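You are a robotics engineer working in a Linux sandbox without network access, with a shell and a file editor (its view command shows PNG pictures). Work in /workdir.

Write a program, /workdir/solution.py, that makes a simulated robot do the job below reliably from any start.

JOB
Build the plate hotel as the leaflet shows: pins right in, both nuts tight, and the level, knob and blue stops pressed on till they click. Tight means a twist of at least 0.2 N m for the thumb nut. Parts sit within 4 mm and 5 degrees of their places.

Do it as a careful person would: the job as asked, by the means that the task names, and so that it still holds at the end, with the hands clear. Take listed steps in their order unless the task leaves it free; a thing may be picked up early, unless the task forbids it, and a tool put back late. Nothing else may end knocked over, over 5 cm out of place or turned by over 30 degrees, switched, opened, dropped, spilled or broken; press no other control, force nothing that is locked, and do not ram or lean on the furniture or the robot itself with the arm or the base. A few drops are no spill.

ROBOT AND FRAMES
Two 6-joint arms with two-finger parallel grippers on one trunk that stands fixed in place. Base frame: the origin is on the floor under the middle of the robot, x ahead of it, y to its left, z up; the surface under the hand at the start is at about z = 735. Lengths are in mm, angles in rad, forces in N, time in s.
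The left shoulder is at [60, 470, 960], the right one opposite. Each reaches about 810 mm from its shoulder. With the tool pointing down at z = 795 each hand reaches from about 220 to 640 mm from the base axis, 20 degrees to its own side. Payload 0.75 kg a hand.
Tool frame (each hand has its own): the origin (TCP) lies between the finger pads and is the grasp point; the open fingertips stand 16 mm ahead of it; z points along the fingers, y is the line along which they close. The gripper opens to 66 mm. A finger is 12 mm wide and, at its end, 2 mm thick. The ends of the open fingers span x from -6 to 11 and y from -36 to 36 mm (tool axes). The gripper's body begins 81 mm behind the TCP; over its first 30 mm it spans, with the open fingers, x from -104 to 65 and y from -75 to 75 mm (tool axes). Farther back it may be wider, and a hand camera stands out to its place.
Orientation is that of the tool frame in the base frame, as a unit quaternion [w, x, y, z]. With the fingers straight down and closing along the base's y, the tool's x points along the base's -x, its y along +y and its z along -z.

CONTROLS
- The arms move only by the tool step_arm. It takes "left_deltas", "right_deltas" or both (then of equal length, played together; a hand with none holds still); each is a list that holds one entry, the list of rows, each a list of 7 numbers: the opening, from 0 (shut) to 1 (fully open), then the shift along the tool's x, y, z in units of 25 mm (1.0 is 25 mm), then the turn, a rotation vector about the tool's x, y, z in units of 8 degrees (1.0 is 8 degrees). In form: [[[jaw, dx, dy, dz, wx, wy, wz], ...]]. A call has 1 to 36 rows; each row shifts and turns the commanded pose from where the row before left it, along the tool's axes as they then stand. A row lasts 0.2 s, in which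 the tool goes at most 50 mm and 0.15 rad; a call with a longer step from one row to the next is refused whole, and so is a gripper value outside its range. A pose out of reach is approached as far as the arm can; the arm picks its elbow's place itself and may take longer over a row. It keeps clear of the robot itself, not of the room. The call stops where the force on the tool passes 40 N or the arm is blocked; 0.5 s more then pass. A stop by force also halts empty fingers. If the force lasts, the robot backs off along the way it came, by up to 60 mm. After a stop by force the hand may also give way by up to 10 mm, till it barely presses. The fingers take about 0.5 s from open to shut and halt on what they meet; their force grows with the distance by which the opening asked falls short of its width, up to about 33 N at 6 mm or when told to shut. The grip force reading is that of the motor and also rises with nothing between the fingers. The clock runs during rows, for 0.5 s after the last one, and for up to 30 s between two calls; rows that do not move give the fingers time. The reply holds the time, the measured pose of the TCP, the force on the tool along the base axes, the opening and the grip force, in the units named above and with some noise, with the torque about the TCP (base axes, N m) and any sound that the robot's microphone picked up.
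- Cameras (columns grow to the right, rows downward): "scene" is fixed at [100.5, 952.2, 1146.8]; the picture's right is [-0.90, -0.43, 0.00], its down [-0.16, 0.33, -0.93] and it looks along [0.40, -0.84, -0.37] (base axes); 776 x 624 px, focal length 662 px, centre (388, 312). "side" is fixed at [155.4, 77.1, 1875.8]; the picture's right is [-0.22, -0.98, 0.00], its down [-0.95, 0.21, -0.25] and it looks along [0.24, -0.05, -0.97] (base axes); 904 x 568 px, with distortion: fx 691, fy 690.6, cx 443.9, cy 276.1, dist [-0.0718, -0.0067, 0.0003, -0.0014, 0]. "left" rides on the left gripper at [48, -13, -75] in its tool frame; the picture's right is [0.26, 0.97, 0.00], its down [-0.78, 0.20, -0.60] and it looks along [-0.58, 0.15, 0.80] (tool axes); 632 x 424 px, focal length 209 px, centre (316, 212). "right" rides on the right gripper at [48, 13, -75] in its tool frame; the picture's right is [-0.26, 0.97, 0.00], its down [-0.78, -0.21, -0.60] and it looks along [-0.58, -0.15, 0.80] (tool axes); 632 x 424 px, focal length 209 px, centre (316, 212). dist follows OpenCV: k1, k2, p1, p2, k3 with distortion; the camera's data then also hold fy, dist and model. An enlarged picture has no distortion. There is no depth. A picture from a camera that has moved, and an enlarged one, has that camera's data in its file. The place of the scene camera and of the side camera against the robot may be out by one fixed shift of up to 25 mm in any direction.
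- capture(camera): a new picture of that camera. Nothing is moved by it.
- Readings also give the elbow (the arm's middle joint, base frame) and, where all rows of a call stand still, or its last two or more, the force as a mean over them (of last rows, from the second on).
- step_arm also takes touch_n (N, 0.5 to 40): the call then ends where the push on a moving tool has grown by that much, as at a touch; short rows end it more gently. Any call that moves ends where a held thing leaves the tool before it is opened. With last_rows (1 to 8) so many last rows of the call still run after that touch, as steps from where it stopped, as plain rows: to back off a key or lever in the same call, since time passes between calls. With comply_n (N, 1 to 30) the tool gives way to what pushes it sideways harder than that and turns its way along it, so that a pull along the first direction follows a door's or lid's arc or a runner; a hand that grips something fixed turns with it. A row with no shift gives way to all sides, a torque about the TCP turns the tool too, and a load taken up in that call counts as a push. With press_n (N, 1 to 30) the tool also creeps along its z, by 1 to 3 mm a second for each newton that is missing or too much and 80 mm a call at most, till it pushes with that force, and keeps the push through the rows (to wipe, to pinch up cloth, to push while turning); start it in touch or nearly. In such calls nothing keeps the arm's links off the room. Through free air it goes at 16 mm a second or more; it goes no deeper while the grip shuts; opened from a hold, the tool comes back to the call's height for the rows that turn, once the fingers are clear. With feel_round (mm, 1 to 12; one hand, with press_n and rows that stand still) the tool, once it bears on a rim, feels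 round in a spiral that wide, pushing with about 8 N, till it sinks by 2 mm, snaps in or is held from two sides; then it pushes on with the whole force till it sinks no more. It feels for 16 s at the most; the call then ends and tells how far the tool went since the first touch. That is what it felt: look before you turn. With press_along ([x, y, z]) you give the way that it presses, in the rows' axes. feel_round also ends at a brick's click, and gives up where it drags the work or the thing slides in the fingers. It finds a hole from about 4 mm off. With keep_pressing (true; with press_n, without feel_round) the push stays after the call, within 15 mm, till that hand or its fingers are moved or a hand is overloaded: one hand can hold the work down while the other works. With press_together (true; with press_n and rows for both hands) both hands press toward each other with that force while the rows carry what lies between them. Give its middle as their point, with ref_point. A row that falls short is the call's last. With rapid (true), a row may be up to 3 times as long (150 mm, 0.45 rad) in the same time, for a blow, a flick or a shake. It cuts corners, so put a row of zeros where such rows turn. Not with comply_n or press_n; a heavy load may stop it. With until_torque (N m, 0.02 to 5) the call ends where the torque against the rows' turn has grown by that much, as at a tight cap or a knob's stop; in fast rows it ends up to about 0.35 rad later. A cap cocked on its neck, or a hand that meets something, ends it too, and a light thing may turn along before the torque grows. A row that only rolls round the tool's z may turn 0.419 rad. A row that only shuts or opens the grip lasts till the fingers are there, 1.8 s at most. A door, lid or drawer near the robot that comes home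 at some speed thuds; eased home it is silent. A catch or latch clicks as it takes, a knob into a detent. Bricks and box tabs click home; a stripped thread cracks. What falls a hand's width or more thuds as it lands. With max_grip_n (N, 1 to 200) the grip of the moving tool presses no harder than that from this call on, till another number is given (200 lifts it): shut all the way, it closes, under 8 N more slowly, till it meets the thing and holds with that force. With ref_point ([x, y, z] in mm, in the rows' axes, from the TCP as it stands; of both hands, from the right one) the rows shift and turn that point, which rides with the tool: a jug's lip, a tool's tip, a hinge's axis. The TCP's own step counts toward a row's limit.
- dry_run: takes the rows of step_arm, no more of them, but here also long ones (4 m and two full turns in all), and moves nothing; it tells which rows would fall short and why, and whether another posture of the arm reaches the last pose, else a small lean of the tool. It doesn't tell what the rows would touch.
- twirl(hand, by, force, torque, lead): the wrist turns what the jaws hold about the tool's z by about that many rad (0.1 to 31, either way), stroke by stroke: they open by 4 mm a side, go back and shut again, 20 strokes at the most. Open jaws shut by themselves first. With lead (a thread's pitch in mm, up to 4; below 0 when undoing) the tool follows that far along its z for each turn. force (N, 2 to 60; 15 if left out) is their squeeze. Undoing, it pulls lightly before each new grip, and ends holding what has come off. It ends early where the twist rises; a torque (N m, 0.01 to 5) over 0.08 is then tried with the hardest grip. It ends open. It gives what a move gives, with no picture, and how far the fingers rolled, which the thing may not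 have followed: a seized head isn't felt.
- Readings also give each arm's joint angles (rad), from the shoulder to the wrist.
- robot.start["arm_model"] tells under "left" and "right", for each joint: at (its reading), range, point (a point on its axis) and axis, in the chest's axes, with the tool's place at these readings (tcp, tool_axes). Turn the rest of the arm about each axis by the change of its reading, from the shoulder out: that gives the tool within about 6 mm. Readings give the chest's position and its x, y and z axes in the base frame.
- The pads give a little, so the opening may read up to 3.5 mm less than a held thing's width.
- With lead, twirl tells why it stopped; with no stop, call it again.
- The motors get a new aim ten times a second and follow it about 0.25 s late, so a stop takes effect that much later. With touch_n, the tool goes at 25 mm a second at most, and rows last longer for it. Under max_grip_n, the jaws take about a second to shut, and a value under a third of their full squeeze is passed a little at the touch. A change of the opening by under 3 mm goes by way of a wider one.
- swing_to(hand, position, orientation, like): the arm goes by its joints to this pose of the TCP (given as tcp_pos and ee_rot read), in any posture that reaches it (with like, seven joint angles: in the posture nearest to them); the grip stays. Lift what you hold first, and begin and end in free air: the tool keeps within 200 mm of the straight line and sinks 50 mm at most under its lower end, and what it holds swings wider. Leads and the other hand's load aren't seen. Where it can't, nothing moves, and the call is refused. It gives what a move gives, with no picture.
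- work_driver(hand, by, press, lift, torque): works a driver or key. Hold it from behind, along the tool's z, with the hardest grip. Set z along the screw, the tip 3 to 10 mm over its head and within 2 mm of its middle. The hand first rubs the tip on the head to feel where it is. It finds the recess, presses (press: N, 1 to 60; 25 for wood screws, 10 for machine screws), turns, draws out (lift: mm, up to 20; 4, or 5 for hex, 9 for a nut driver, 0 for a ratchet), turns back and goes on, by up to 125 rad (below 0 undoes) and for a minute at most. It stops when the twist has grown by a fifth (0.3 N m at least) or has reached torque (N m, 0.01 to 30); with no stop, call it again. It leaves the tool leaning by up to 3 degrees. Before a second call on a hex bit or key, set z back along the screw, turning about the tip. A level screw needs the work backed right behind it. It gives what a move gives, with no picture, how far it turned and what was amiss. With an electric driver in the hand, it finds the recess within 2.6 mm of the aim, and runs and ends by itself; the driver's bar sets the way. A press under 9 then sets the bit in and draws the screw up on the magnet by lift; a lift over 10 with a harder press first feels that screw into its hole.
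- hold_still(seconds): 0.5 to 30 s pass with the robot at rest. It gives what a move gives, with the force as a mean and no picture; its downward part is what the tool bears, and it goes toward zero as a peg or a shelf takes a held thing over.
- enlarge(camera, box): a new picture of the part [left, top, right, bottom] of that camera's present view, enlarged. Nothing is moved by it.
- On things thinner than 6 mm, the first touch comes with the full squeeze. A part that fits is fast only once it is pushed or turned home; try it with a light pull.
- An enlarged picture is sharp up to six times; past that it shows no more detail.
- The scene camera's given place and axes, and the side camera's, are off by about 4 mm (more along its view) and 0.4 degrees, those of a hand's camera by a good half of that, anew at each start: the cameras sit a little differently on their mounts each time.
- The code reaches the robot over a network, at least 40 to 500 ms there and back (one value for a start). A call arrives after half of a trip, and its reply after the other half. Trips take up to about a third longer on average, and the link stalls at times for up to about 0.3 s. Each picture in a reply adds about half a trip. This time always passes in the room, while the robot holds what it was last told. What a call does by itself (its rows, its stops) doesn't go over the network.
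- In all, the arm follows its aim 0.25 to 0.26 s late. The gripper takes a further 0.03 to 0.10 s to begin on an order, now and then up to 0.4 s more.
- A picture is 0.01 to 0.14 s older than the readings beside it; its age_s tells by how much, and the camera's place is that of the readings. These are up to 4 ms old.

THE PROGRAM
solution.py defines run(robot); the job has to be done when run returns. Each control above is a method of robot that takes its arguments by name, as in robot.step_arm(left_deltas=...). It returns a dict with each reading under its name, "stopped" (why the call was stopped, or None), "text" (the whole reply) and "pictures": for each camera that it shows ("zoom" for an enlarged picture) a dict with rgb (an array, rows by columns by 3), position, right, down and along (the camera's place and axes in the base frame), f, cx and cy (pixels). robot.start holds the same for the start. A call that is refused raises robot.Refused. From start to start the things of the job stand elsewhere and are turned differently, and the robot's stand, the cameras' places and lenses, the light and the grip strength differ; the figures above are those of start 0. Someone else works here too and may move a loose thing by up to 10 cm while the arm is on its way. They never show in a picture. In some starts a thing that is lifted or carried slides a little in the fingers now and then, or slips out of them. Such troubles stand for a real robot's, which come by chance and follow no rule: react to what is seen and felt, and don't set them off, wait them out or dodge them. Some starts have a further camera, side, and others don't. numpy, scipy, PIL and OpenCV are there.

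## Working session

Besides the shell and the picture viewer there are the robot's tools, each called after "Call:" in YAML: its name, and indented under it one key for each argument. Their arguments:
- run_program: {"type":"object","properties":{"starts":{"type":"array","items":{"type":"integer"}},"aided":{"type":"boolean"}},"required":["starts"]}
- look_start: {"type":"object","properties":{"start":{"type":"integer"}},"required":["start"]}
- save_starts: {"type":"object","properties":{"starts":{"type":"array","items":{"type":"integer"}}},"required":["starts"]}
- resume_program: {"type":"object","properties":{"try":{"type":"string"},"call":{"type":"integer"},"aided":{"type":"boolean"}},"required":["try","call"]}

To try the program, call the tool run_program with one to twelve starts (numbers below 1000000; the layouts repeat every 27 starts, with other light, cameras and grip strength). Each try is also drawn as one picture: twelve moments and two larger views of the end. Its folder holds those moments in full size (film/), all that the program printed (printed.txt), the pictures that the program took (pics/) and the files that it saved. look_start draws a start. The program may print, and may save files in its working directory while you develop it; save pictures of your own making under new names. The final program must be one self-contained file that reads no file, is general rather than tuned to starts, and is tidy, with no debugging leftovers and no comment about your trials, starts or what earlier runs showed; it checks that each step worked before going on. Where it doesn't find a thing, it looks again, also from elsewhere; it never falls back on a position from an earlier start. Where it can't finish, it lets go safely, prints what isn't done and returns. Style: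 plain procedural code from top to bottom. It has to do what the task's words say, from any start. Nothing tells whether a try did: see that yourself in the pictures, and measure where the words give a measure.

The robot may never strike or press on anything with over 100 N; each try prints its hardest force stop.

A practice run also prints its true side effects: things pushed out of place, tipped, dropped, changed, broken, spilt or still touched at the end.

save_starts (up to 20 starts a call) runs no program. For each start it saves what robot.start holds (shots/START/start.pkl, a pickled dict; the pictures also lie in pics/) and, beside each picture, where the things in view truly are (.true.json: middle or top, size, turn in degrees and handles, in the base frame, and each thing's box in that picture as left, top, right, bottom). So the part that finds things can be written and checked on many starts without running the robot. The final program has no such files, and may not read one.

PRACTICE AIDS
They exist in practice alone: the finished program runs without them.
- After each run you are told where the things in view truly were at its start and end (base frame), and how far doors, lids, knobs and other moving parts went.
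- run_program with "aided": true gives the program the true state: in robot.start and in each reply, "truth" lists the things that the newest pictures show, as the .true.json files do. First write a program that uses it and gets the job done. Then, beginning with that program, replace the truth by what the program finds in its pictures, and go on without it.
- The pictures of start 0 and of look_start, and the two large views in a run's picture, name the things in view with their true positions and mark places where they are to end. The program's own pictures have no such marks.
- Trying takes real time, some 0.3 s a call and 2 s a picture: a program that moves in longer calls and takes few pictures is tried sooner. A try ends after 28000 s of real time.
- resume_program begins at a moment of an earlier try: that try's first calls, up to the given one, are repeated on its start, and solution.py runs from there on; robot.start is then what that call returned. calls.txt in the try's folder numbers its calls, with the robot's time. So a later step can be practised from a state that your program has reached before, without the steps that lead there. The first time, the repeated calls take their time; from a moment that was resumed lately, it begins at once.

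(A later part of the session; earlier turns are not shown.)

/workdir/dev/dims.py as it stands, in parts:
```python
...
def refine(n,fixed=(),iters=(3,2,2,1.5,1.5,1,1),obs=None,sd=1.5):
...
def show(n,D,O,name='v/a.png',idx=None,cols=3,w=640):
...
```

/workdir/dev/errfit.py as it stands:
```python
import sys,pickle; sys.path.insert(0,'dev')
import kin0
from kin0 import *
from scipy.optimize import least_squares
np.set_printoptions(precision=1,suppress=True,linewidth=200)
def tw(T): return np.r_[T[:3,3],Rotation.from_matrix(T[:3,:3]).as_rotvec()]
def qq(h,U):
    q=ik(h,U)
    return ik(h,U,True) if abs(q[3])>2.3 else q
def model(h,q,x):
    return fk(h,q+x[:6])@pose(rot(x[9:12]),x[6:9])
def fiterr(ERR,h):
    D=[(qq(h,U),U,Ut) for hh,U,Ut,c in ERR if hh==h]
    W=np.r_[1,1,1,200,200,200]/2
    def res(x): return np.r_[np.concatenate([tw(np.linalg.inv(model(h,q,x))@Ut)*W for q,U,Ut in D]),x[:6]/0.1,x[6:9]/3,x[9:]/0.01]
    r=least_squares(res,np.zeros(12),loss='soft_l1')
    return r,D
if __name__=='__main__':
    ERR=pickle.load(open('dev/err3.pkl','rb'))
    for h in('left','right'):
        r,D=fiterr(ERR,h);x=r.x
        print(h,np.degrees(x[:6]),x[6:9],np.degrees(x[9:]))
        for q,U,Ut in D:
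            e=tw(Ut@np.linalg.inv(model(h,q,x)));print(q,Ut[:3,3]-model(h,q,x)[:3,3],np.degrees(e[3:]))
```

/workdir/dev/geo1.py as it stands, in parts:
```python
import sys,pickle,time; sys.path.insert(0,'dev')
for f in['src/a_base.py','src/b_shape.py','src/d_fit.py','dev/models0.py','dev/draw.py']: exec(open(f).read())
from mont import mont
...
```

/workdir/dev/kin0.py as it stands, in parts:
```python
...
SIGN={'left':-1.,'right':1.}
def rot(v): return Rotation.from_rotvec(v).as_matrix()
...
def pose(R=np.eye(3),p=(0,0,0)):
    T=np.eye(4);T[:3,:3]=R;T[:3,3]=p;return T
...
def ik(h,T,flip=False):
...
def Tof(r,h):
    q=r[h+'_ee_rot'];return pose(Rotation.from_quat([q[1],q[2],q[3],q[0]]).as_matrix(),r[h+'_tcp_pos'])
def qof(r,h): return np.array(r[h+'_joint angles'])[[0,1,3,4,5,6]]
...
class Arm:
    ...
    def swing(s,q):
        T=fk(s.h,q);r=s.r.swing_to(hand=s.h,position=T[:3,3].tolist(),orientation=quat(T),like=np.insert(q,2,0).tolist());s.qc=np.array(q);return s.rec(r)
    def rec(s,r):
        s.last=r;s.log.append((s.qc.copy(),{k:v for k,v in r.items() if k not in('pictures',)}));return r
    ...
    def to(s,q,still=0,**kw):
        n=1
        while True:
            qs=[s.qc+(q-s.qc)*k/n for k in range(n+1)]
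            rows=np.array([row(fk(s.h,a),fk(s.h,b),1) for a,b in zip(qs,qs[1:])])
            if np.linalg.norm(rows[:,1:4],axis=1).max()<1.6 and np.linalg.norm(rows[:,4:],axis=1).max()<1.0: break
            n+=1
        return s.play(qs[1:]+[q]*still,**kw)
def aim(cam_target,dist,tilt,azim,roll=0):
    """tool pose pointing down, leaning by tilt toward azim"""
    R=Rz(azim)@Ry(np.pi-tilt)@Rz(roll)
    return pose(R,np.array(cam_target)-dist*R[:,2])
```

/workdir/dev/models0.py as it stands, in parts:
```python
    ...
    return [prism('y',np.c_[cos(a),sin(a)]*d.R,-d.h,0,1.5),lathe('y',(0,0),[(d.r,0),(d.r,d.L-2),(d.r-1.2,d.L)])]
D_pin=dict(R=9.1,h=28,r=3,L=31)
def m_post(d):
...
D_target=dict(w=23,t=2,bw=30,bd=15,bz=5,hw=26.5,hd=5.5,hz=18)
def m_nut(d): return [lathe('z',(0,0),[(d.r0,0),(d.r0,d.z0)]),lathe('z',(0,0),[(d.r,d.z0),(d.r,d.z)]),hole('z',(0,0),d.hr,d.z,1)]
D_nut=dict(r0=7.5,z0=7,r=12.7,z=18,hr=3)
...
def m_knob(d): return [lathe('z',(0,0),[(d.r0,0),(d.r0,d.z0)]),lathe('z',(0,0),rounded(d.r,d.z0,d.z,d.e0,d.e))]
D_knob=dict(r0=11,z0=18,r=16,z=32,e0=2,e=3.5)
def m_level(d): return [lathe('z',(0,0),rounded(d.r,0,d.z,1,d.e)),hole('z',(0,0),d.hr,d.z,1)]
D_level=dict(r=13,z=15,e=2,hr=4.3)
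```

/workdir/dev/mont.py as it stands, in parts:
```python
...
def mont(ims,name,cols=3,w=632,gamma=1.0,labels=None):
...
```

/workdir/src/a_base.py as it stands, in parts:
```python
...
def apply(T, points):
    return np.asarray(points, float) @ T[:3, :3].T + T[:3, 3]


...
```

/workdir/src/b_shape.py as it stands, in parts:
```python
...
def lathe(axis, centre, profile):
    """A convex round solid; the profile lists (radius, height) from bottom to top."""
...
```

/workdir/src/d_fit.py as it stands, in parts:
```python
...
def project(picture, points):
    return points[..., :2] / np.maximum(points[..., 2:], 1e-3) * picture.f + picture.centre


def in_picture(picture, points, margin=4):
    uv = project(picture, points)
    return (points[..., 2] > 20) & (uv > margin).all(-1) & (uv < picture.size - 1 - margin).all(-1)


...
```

View /workdir/v/a.png

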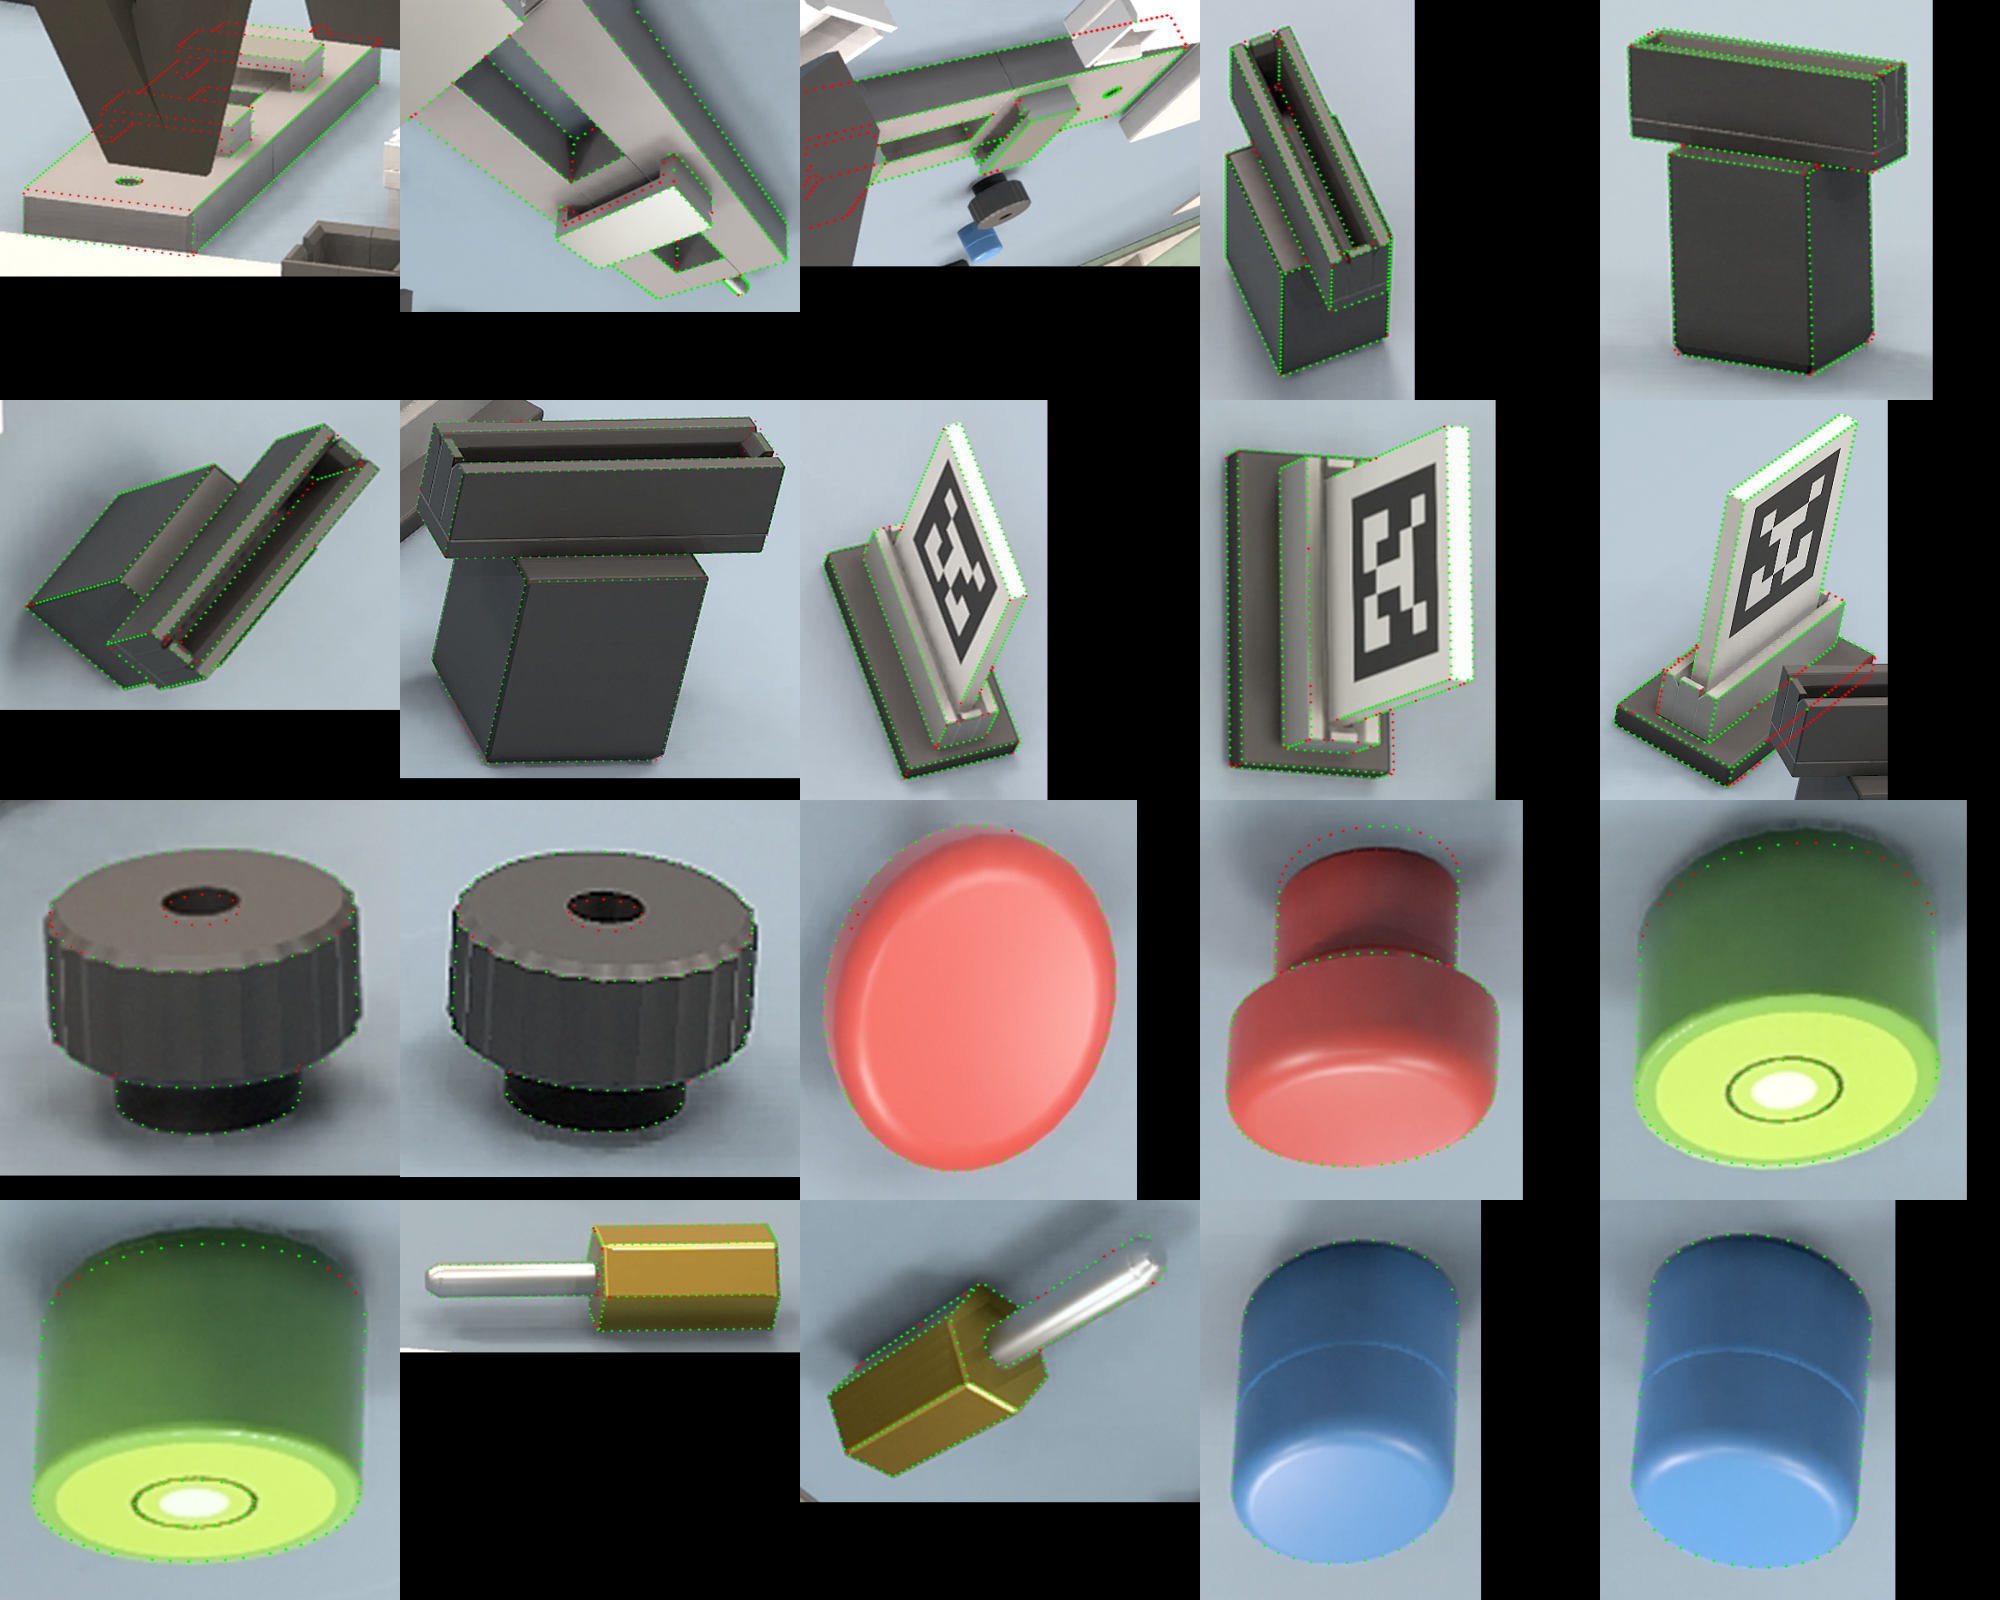

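```bash
cd /workdir && python - <<'E'
import re
s=open('dev/models0.py').read()
s=s.replace("D_knob=dict(r0=11,z0=18,r=16,z=32,e0=2,e=3.5)","D_knob=dict(r0=10.5,z0=14.5,r=15.5,z=27,e0=1,e=3)")
s=s.replace("D_level=dict(r=13,z=15,e=2,hr=4.3)","D_level=dict(r=12.7,z=18,e=1,hr=4.6)")
s=s.replace("lathe('z',(0,0),[(d.r,d.z0),(d.r,d.z)]),hole","lathe('z',(0,0),[(d.r,d.z0),(d.r,d.z-1),(d.r-1,d.z)]),hole")
s=s.replace("D_pin=dict(R=9.1,h=28,r=3,L=31)","D_pin=dict(R=9.2,h=30,r=3,L=29)")
open('dev/models0.py','w').write(s)
E
cat > /tmp/d1.py <<'E'
exec(open('dev/dims.py').read())
ims=[]
for n,fx in [('nut',()),('knob',()),('level',())]:
    D,O=refine(n,fx);ims+=show(n,D,O,w=330)[:4]
mont(ims,'v/a.png',cols=6,w=330)
D,O=refine('foot',iters=(1.5,1));ims=[]
for p,T,_ in O:
  for c in([138,-60,22],[60,76,40],[-135,-60,17]):
    X=apply(T,c)
    if in_picture(p,X):
        uv=project(p,X).astype(int);r=int(45*p.f/norm(X));k=4
        im=cv2.getRectSubPix(p.rgb,(2*r,2*r),tuple(uv.astype(float)));ims.append(cv2.resize(im,(330,330),interpolation=cv2.INTER_CUBIC))
mont(ims,'v/b.png',cols=6,w=330,gamma=0.6)
E
time python /tmp/d1.py; ls runs/006_start3 runs/004_start3 runs/007_start3; cat runs/006_start3/solution.py
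```

```text
nut r0=7.8(0.1) z0=6.7(0.1) r=13.0(0.0) z=17.9(0.1) hr=3.1(0.1) [1.   0.95 0.99 0.99 0.93 0.98 0.36 0.31 0.88 0.09]
knob r0=10.7(0.1) z0=13.6(0.7) r=15.6(0.2) z=27.7(0.5) e0=2.5(0.9) e=2.2(0.8) [0.96 0.35 0.84 0.32 0.13]
level r=12.5(0.1) z=18.2(0.2) e=3.4(0.4) hr=5.1(0.3) [0.82 0.43 0.56 0.83]
foot ph=14.1(0.1) sw=31.2(0.1) sd=14.0(0.0) ch=1.7(0.1) cz=3.1(0.1) sy=75.7(0.1) iw=25.5(0.1) idp=7.6(0.1) sh=54.2(0.1) hz=33.8(0.2) hr=3.4(0.1) rx=-135.3(0.1) ry=-59.8(0.1) ro=16.7(0.1) ri=13.4(0.1) rh=20.2(0.2) px=138.0(0.1) py=-59.8(0.1) pw=17.9(0.1) pd=15.1(0.1) pt=2.1(0.1) pz=30.2(0.2) pg=2.9(0.2) [0.88 0.87 0.81 0.89 0.67 0.4 ]
runs/004_start3:
calls.txt
film
film.png
pics
printed.txt
solution.py

runs/006_start3:
calls.txt
film
film.png
log.pkl
pics
printed.txt
solution.py

runs/007_start3:
calls.txt
film
film.png
pics
printed.txt
solution.py
import numpy as np, pickle, time
from scipy.spatial.transform import Rotation
SIGN={'left':-1.,'right':1.}
def rot(v): return Rotation.from_rotvec(v).as_matrix()
def Rz(a): c,s=np.cos(a),np.sin(a); return np.array([[c,-s,0],[s,c,0],[0,0,1.]])
def Ry(a): c,s=np.cos(a),np.sin(a); return np.array([[c,0,s],[0,1,0],[-s,0,c]])
def Rx(a): c,s=np.cos(a),np.sin(a); return np.array([[1,0,0],[0,c,-s],[0,s,c]])
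def pose(R=np.eye(3),p=(0,0,0)):
    T=np.eye(4);T[:3,:3]=R;T[:3,3]=p;return T
L1,L2,L3,BEND=305.94,300.,199.7,0.1974
def sh(h): return np.array([60,-470*SIGN[h],960.])
def fk(h,q):
    s=SIGN[h];A=Rz(s*q[0]);a=q[1]+BEND;b=q[1]+q[2]
    w=sh(h)+A@[L1*np.sin(a)+L2*np.sin(b),0,L1*np.cos(a)+L2*np.cos(b)]
    R=A@Ry(b)@Rz(s*q[3])@Ry(q[4])@Rz(s*q[5])
    return pose(R,w+L3*R[:,2])
def ik(h,T,flip=False):
    s=SIGN[h];w=T[:3,3]-L3*T[:3,2]-sh(h)
    hd=np.arctan2(w[1],w[0]);r=np.hypot(w[0],w[1]);d=np.linalg.norm(w)
    c=(d*d-L1*L1-L2*L2)/(2*L1*L2)
    if abs(c)>1: return None
    e=np.arccos(c);a=np.arctan2(r,w[2])-np.arctan2(L2*np.sin(e),L1+L2*c)
    M=(Rz(hd)@Ry(a+e)).T@T[:3,:3]
    k=-1 if flip else 1
    return np.array([s*hd,a-BEND,e+BEND,s*np.arctan2(k*M[1,2],k*M[0,2]),k*np.arccos(np.clip(M[2,2],-1,1)),s*np.arctan2(k*M[2,1],-k*M[2,0])])
def jac(h,q):
    T=fk(h,q);J=np.zeros((6,6))
    for j in range(6):
        d=np.zeros(6);d[j]=1e-5;U=fk(h,q+d)
        J[:3,j]=(U[:3,3]-T[:3,3])/1e-5;J[3:,j]=Rotation.from_matrix(U[:3,:3]@T[:3,:3].T).as_rotvec()/1e-5
    return J
def Tof(r,h):
    q=r[h+'_ee_rot'];return pose(Rotation.from_quat([q[1],q[2],q[3],q[0]]).as_matrix(),r[h+'_tcp_pos'])
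def qof(r,h): return np.array(r[h+'_joint angles'])[[0,1,3,4,5,6]]
def row(A,B,jaw):
    D=np.linalg.inv(A)@B
    return [jaw,*(D[:3,3]/25),*(Rotation.from_matrix(D[:3,:3]).as_rotvec()/np.radians(8))]
def quat(T):
    q=Rotation.from_matrix(T[:3,:3]).as_quat();return [q[3],q[0],q[1],q[2]]
class Arm:
    def __init__(s,robot,h): s.r=robot;s.h=h;s.jaw=1;s.log=[]
    def swing(s,q):
        T=fk(s.h,q);r=s.r.swing_to(hand=s.h,position=T[:3,3].tolist(),orientation=quat(T),like=np.insert(q,2,0).tolist());s.qc=np.array(q);return s.rec(r)
    def rec(s,r):
        s.last=r;s.log.append((s.qc.copy(),{k:v for k,v in r.items() if k not in('pictures',)}));return r
    def play(s,qs,**kw):
        for i in range(0,len(qs),36):
            rows=[]
            for q in qs[i:i+36]:
                rows.append(row(fk(s.h,s.qc),fk(s.h,q),s.jaw));s.qc=np.array(q)
            r=s.rec(s.r.step_arm(**{s.h+'_deltas':[np.array(rows).tolist()]},**kw))
            if r['stopped']: print('stopped',r['stopped'])
        return r
    def to(s,q,still=0,**kw):
        n=1
        while True:
            qs=[s.qc+(q-s.qc)*k/n for k in range(n+1)]
            rows=np.array([row(fk(s.h,a),fk(s.h,b),1) for a,b in zip(qs,qs[1:])])
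            if np.linalg.norm(rows[:,1:4],axis=1).max()<1.6 and np.linalg.norm(rows[:,4:],axis=1).max()<1.0: break
            n+=1
        return s.play(qs[1:]+[q]*still,**kw)
def aim(cam_target,dist,tilt,azim,roll=0):
    """tool pose pointing down, leaning by tilt toward azim"""
    R=Rz(azim)@Ry(np.pi-tilt)@Rz(roll)
    return pose(R,np.array(cam_target)-dist*R[:,2])
def run(robot):
    out={}
    for h in ('left','right'):
        a=Arm(robot,h);s=-SIGN[h]
        q0=ik(h,aim([420,s*250,950],0,0.3,-s*0.3))
        a.swing(q0)
        for j in range(6):
            amp=[0.05,0.05,0.05,0.08,0.08,0.08][j]
            for k in [1,0.6,0.3,0,-0.3,-0.6,-1,-0.5,0]:
                q=q0.copy();q[j]+=amp*k
                a.to(q,still=3)
        out[h]=a.log
    pickle.dump(out,open('log.pkl','wb'))
real	0m22.075s
user	0m15.842s
sys	0m0.716s
```

View /workdir/v/b.png

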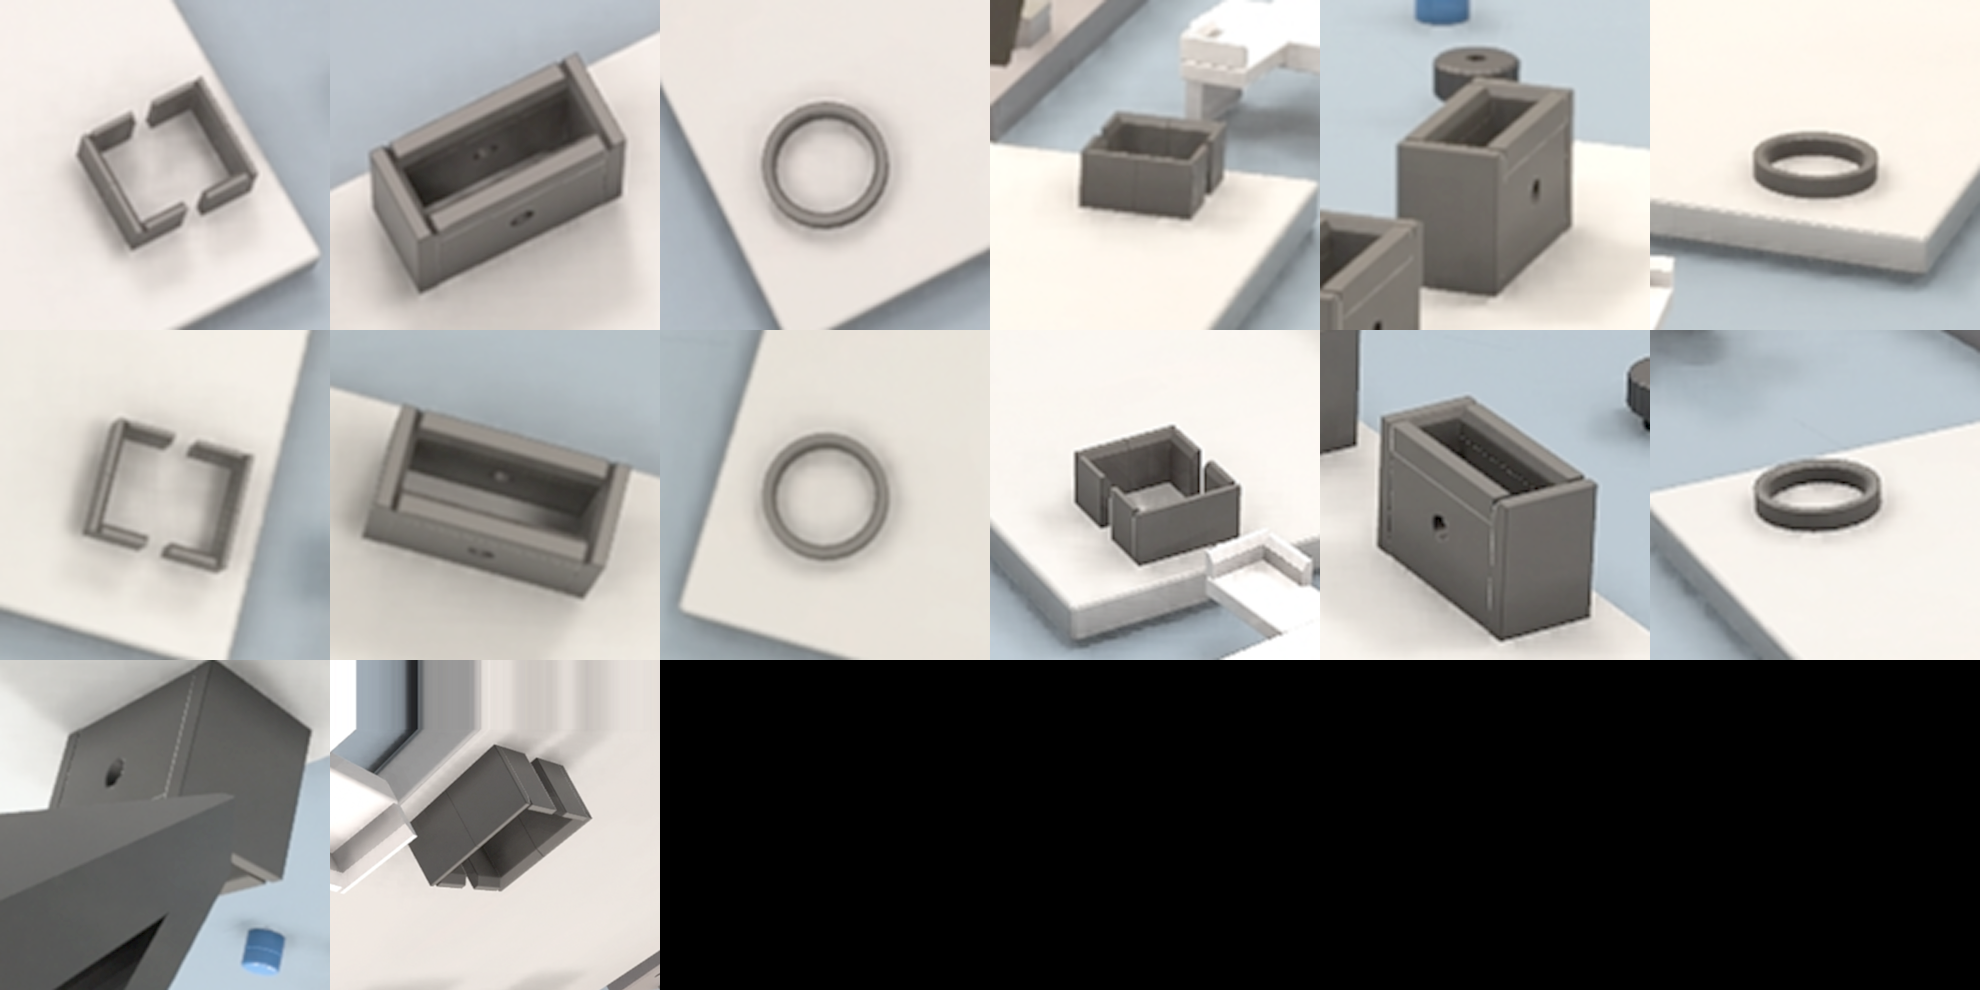

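```bash
cd /workdir && python - <<'E'
import sys,pickle;sys.path.insert(0,'dev')
import errfit,numpy as np
ERR=pickle.load(open('dev/err3.pkl','rb'))
X={h:errfit.fiterr(ERR,h)[0].x.round(5).tolist() for h in('left','right')}
s=open('dev/kin0.py').read()+f'''
X={X}
def cmd(h,T):
    x=np.array(X[h]);return ik(h,T@np.linalg.inv(pose(rot(x[9:12]),x[6:9])))-x[:6]+np.array([0,-.014,-.008,0,0,0])
def run(robot):
    out={{}};pics=[]
    for h in('left','right'):
        a=Arm(robot,h);s=-SIGN[h];q00=qof(robot.start,h)
        a.swing(cmd(h,aim([430,s*40-30,800],0,0.35,-s*0.8)))
        for jaw in(1,.76,.5,.27,0):
            a.jaw=jaw;r=a.to(a.qc,still=4)
            pics.append((h,jaw,r[h+'_grip_width'],Tof(r,h),robot.capture(camera=h)['pictures'][h],robot.enlarge(camera=h,box=[166,130,466,331])['pictures']['zoom']))
            print(h,jaw,r[h+'_grip_width'],r[h+'_finger_force'])
        if h=='right':
            out['static']=[(Tof(r,h),robot.capture(camera=c)['pictures'][c]) for c in('scene','side')]
        n0=len(a.log)
        for z in(770,766,762,758,754,750,746,742,746,750,754,758,762,770):
            r=a.to(cmd(h,aim([430,s*40-30,z],0,0.35,-s*0.8)),still=3);print(h,z,r[h+'_tcp_pos'],r[h+'_force'],r[h+'_moment'])
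        for k in range(3):
            r=a.rec(robot.hold_still(seconds=3));print('creep',r[h+'_tcp_pos'])
        a.to(cmd(h,aim([430,s*40-30,900],0,0.35,-s*0.8)))
        if h=='left': a.swing(cmd(h,aim([350,350,1000],0,0.,0)))
        out[h]=a.log
    a.jaw=1
    G=lambda x,z:aim([x,-90,z],0,0.5,np.pi/2)
    a.to(cmd(h,G(531,860)));a.to(cmd(h,G(531,778)),still=3);a.jaw=0;r=a.to(a.qc,still=5);print(r['text'])
    for x in(536,541,546,551,556,566,576,586,596,606,616,626):
        r=a.to(cmd(h,G(x,778)),still=3);print(x,r[h+'_tcp_pos'],r[h+'_force'],r[h+'_moment'],r[h+'_grip_width'])
        if r['stopped']: print(r['text']);break
    a.jaw=1;r=a.to(a.qc,still=4)
    r=robot.step_arm(right_deltas=[[[1,0,0,-1.5,0,0,0]]*3])
    r=robot.step_arm(right_deltas=[[[1,0,1.5,-0.5,0,0,0]]*6]);print(r['text'])
    pickle.dump((out,pics),open('log.pkl','wb'))
'''
open('solution.py','w').write(s)
E
```

```text
(no output)
```

Call:
run_program:
  starts: [3]

```text
start 3: the program crashed; ended at 106 s after 83 calls; force stops 0; side effects: ph foot is still touched; picture: runs/008_start3/film.png
truly, at the start (base frame, mm): hotel foot middle [455.0, -30.0, 762.0], turned -90.0 degrees; slotted upright middle [485.0, 281.0, 747.0], turned 6.0 degrees; locking pin middle [278.0, 101.0, 743.0], turned -68.0 degrees; plate nest middle [334.0, 262.0, 755.0], turned -82.0 degrees; plate nest middle [365.0, 478.0, 755.0], turned 88.0 degrees; slotted upright middle [478.0, -333.0, 747.0], turned 178.0 degrees; locking pin middle [270.0, -159.0, 743.0], turned -100.0 degrees; plate nest middle [324.0, -268.0, 755.0], turned -100.0 degrees; plate nest middle [344.0, -476.0, 755.0], turned -36.0 degrees; tie bar middle [272.0, -45.0, 746.0], turned -109.0 degrees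; target post middle [743.0, -216.0, 764.0], turned -5.0 degrees; camera target middle [568.0, -467.0, 771.0], turned -13.0 degrees; thumb nut middle [621.0, 176.0, 744.0], turned -64.0 degrees; plate stop middle [574.0, 201.0, 744.0], turned -4.0 degrees; plate stop middle [565.0, 267.0, 744.0], turned -21.0 degrees; thumb nut middle [590.0, -247.0, 744.0], turned 53.0 degrees
truly, at the end (base frame, mm): hotel foot middle [491.0, -21.0, 767.0], turned -83.0 degrees; slotted upright middle [485.0, 281.0, 747.0], turned 6.0 degrees; locking pin middle [278.0, 101.0, 743.0], turned -68.0 degrees; plate nest middle [334.0, 262.0, 755.0], turned -82.0 degrees; plate nest middle [365.0, 478.0, 755.0], turned 88.0 degrees; slotted upright middle [478.0, -333.0, 747.0], turned 178.0 degrees; locking pin middle [270.0, -159.0, 743.0], turned -100.0 degrees; plate nest middle [324.0, -268.0, 755.0], turned -100.0 degrees; plate nest middle [344.0, -476.0, 755.0], turned -36.0 degrees; tie bar middle [272.0, -45.0, 746.0], turned -109.0 degrees; target post middle [743.0, -216.0, 764.0], turned -5.0 degrees; camera target middle [568.0, -467.0, 771.0], turned -13.0 degrees; thumb nut middle [621.0, 176.0, 744.0], turned -64.0 degrees; plate stop middle [574.0, 201.0, 744.0], turned -4.0 degrees; plate stop middle [565.0, 267.0, 744.0], turned -21.0 degrees; thumb nut middle [590.0, -247.0, 744.0], turned 53.0 degrees
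.7] [0.9, 1.5, 4.5] [0.11, -0.1, 0.01]
right 762 [425.7, -53.9, 768.8] [3.0, 3.3, 3.7] [0.11, -0.14, 0.01]
right 770 [423.0, -57.4, 768.5] [2.7, 4.3, -0.2] [0.11, -0.13, 0.03]
creep [422.5, -58.0, 768.9]
creep [422.1, -58.5, 768.9]
creep [421.7, -59.0, 768.8]
clock: 93.7
left_tcp_pos: [354.0, 356.1, 1004.8]
left_ee_rot: [-0.044, -0.022, 0.999, 0.003]
left_force: [0.3, -0.6, -0.8]
left_mean force: [0.72, -0.24, 0.05]
left_moment: [-0.02, -0.03, -0.02]
left_grip_width: 0.3
left_finger_force: 26.0
left_joint angles: [0.354, -0.072, 0.0, 1.843, 0.024, 1.454, 0.393]
left_elbow: [97.0, 456.6, 1264.6]
right_tcp_pos: [525.9, -83.3, 779.1]
right_ee_rot: [-0.189, 0.727, -0.644, -0.145]
right_force: [-0.4, -1.8, 6.1]
right_mean force: [-0.78, -1.71, 6.3]
right_moment: [-0.14, 0.14, 0.13]
right_grip_width: 28.6
right_finger_force: 33.1
right_joint angles: [0.571, 0.937, 0.0, 1.093, 0.503, 0.876, -1.403]
right_elbow: [294.5, -320.0, 1089.6]
right joints allow a turn about the tool's z of: [4.363, -1.571]
chest position: [-0.3, 0.0, 960.1]
chest axes: [[1.0, 0.0, 0.0002], [0.0, 1.0, 0.0001], [-0.0002, -0.0001, 1.0]]
536 [526.1, -83.4, 778.8] [-15.1, -9.6, 8.6] [0.12, -0.42, -0.29] 28.6
541 [527.8, -82.5, 778.4] [-20.8, -14.8, 12.7] [0.0, -0.26, -0.21] 28.7
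546 [530.8, -80.5, 778.0] [-20.1, -14.0, 12.2] [-0.05, -0.08, -0.04] 28.7
551 [534.5, -78.5, 777.2] [-22.2, -14.8, 12.1] [-0.05, -0.15, -0.07] 28.7
556 [538.2, -76.2, 777.0] [-19.0, -13.5, 10.3] [0.0, -0.19, 0.08] 28.6
566 [545.7, -71.2, 776.7] [-21.7, -12.3, 10.5] [-0.02, -0.29, 0.05] 28.6
576 [553.2, -67.3, 775.7] [-22.0, -12.6, 8.4] [-0.03, -0.25, 0.16] 28.6
586 [560.2, -63.8, 775.4] [-20.9, -11.9, 7.5] [0.08, 0.13, 0.42] 28.6
596 [567.9, -61.3, 784.7] [-29.2, -14.0, -7.9] [0.17, -0.38, 0.43] 29.0
Traceback (most recent call last):
  File "solution.py", line 93, in run
    r=a.to(cmd(h,G(x,778)),still=3);print(x,r[h+'_tcp_pos'],r[h+'_force'],r[h+'_moment'],r[h+'_grip_width'])
           ~~~^^^^^^^^^^^^
  File "solution.py", line 69, in cmd
    x=np.array(X[h]);return ik(h,T@np.linalg.inv(pose(rot(x[9:12]),x[6:9])))-x[:6]+np.array([0,-.014,-.008,0,0,0])
                            ~~~~~~~~~~~~~~~~~~~~~~~~~~~~~~~~~~~~~~~~~~~~~~~~^~~~~~
TypeError: unsupported operand type(s) for -: 'NoneType' and 'float'
```

```bash
cd /workdir && head -52 runs/008_start3/printed.txt; cat runs/008_start3/calls.txt | head -20; ls runs/008_start3/pics
```

```text
left 1 66.1 0.1
left 0.76 50.1 0.0
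left 0.5 33.1 0.0
left 0.27 18.0 0.1
left 0 0.3 25.6
left 770 [438.3, 19.5, 765.1] [-1.2, 0.7, 2.1] [0.08, 0.11, 0.03]
left 766 [438.3, 19.8, 761.6] [-1.1, 1.8, 4.3] [0.1, 0.12, -0.01]
left 762 [439.1, 19.2, 761.3] [-4.5, 5.4, 7.8] [0.12, 0.11, 0.02]
left 758 [440.2, 17.8, 761.3] [-6.4, 7.7, 13.3] [0.13, 0.17, 0.04]
left 754 [441.7, 16.5, 761.3] [-6.1, 7.9, 16.1] [0.18, 0.17, 0.02]
left 750 [442.3, 15.4, 761.3] [-8.4, 10.3, 20.4] [0.19, 0.2, 0.0]
left 746 [443.1, 14.5, 761.1] [-9.4, 11.7, 23.2] [0.17, 0.19, 0.0]
left 742 [444.2, 13.3, 761.2] [-11.1, 11.6, 26.2] [0.18, 0.2, 0.04]
left 746 [444.3, 13.2, 761.2] [-8.5, 9.8, 20.7] [-0.03, -0.01, 0.03]
left 750 [444.2, 13.3, 761.2] [-4.8, 5.3, 15.4] [-0.08, -0.05, 0.0]
left 754 [444.1, 13.4, 761.2] [-1.8, 0.5, 11.6] [-0.13, -0.1, -0.04]
left 758 [443.9, 13.6, 761.2] [2.6, -3.9, 7.3] [-0.18, -0.15, -0.01]
left 762 [443.3, 14.4, 761.1] [4.1, -5.8, 5.6] [-0.14, -0.18, 0.01]
left 770 [440.8, 17.6, 761.1] [4.6, -7.0, 2.4] [-0.12, -0.15, -0.01]
creep [440.1, 18.2, 761.3]
creep [439.8, 18.6, 761.4]
creep [439.6, 19.0, 761.5]
right 1 65.7 0.1
right 0.76 50.3 0.0
right 0.5 33.1 0.1
right 0.27 18.1 0.1
right 0 0.1 25.9
right 770 [423.3, -57.5, 778.4] [0.6, 1.3, 2.0] [-0.07, 0.12, 0.0]
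right 766 [422.6, -58.4, 772.2] [-0.5, -0.8, 1.2] [-0.11, 0.08, 0.02]
right 762 [422.5, -58.4, 768.6] [-2.1, -2.1, 4.0] [-0.09, 0.1, 0.0]
right 758 [423.1, -57.6, 768.6] [-2.7, -2.9, 8.4] [-0.14, 0.14, -0.04]
right 754 [424.9, -55.7, 768.6] [-4.9, -5.5, 14.8] [-0.28, 0.22, -0.02]
right 750 [425.3, -55.2, 768.6] [-7.2, -7.7, 18.7] [-0.29, 0.25, 0.01]
right 746 [426.1, -53.9, 768.2] [-9.7, -10.7, 23.2] [-0.32, 0.27, 0.01]
right 742 [427.2, -52.6, 768.3] [-10.8, -11.5, 26.1] [-0.34, 0.34, 0.0]
right 746 [427.2, -52.5, 768.4] [-7.6, -9.0, 21.8] [-0.16, 0.13, 0.0]
right 750 [427.1, -52.6, 768.5] [-5.0, -4.4, 15.6] [-0.04, 0.04, 0.03]
right 754 [427.0, -52.6, 768.6] [-0.6, -0.4, 9.2] [0.07, -0.08, 0.0]
right 758 [426.2, -53.0, 768.7] [0.9, 1.5, 4.5] [0.11, -0.1, 0.01]
right 762 [425.7, -53.9, 768.8] [3.0, 3.3, 3.7] [0.11, -0.14, 0.01]
right 770 [423.0, -57.4, 768.5] [2.7, 4.3, -0.2] [0.11, -0.13, 0.03]
creep [422.5, -58.0, 768.9]
creep [422.1, -58.5, 768.9]
creep [421.7, -59.0, 768.8]
clock: 93.7
left_tcp_pos: [354.0, 356.1, 1004.8]
left_ee_rot: [-0.044, -0.022, 0.999, 0.003]
left_force: [0.3, -0.6, -0.8]
left_mean force: [0.72, -0.24, 0.05]
left_moment: [-0.02, -0.03, -0.02]
left_grip_width: 0.3
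left_finger_force: 26.0
1 1.6 s swing_to
2 3.1 s step_arm
3 3.2 s capture
4 3.3 s enlarge
5 5.1 s step_arm
6 5.2 s capture
7 5.3 s enlarge
8 7.2 s step_arm
9 7.2 s capture
10 7.3 s enlarge
11 9.1 s step_arm
12 9.2 s capture
13 9.3 s enlarge
14 11.2 s step_arm
15 11.2 s capture
16 11.3 s enlarge
17 12.8 s step_arm
18 14.1 s step_arm
19 15.5 s step_arm
20 16.9 s step_arm
000_left.json
000_left.png
000_right.json
000_right.png
000_scene.json
000_scene.png
000_side.json
000_side.png
003_left.json
003_left.png
004_zoom.json
004_zoom.png
007_left.json
007_left.png
008_zoom.json
008_zoom.png
010_left.json
010_left.png
011_zoom.json
011_zoom.png
013_left.json
013_left.png
014_zoom.json
014_zoom.png
017_left.json
017_left.png
018_zoom.json
018_zoom.png
046_right.json
046_right.png
047_zoom.json
047_zoom.png
049_right.json
049_right.png
050_zoom.json
050_zoom.png
052_right.json
052_right.png
053_zoom.json
053_zoom.png
056_right.json
056_right.png
057_zoom.json
057_zoom.png
059_right.json
059_right.png
060_zoom.json
060_zoom.png
061_scene.json
061_scene.png
062_side.json
062_side.png
```

View /workdir/runs/008_start3/film.png

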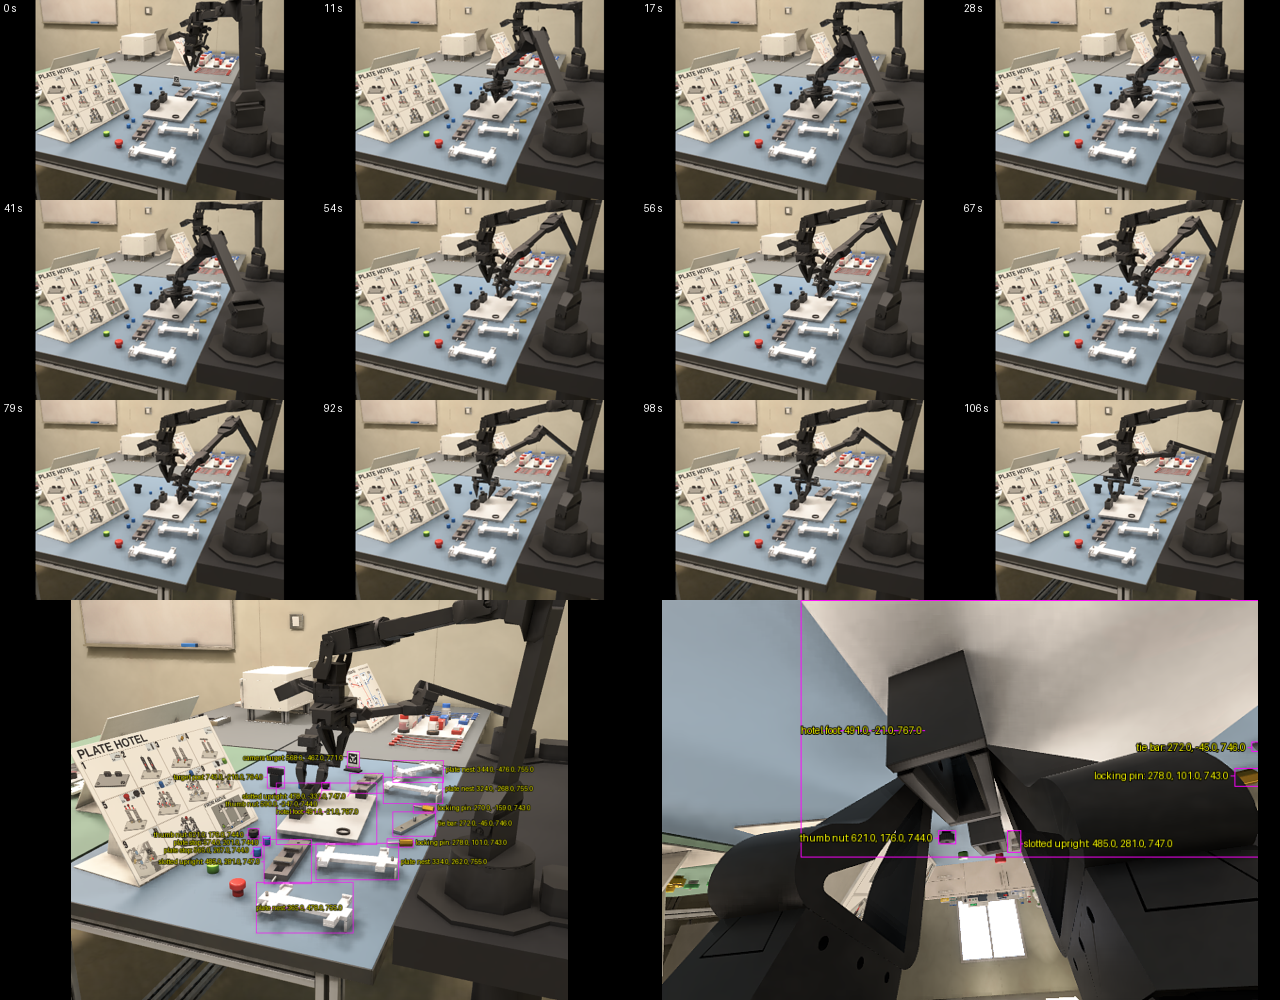

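```bash
cd /workdir && python - <<'E'
s=open('solution.py').read()
i=s.index("    for x in(536")
s=s[:i]+'''    pickle.dump((out,pics),open('log.pkl','wb'))
    for x,z,yaw in[(531,782,0),(531,786,0),(531,790,0),(531,795,0),(531,800,0),(531,790,0),(525,790,0),(520,790,0),(510,790,0),(500,790,0),(480,790,0),(460,790,0),(440,790,0),(430,790,0),(430,790,-.1),(430,790,-.2),(430,790,-.4),(430,790,-.6),(430,790,-.8),(430,780,-.8)]:
        r=a.to(cmd(h,aim([x,-90,z],0,0.5,np.pi/2+yaw)),still=3);print(x,z,yaw,r[h+'_tcp_pos'],r[h+'_force'],r[h+'_moment'],r[h+'_grip_width'])
        if r['stopped']: print(r['text']);break
    a.jaw=1;r=a.to(a.qc,still=4)
    pickle.dump((out,pics),open('log.pkl','wb'))
    r=robot.step_arm(right_deltas=[[[1,0,0,-1.5,0,0,0]]*3])
    r=robot.step_arm(right_deltas=[[[1,0,1.5,-0.2,0,0,0]]*8]);print([l for l in r['text'].split('\\n') if not l.startswith('left')],r['stopped'],r.keys())
'''
s=s.replace(";print(h,z,r[h+'_tcp_pos'],r[h+'_force'],r[h+'_moment'])","").replace(";print(r['text'])\n    pickle","\n    pickle")
open('solution.py','w').write(s)
E
```

```text
(no output)
```

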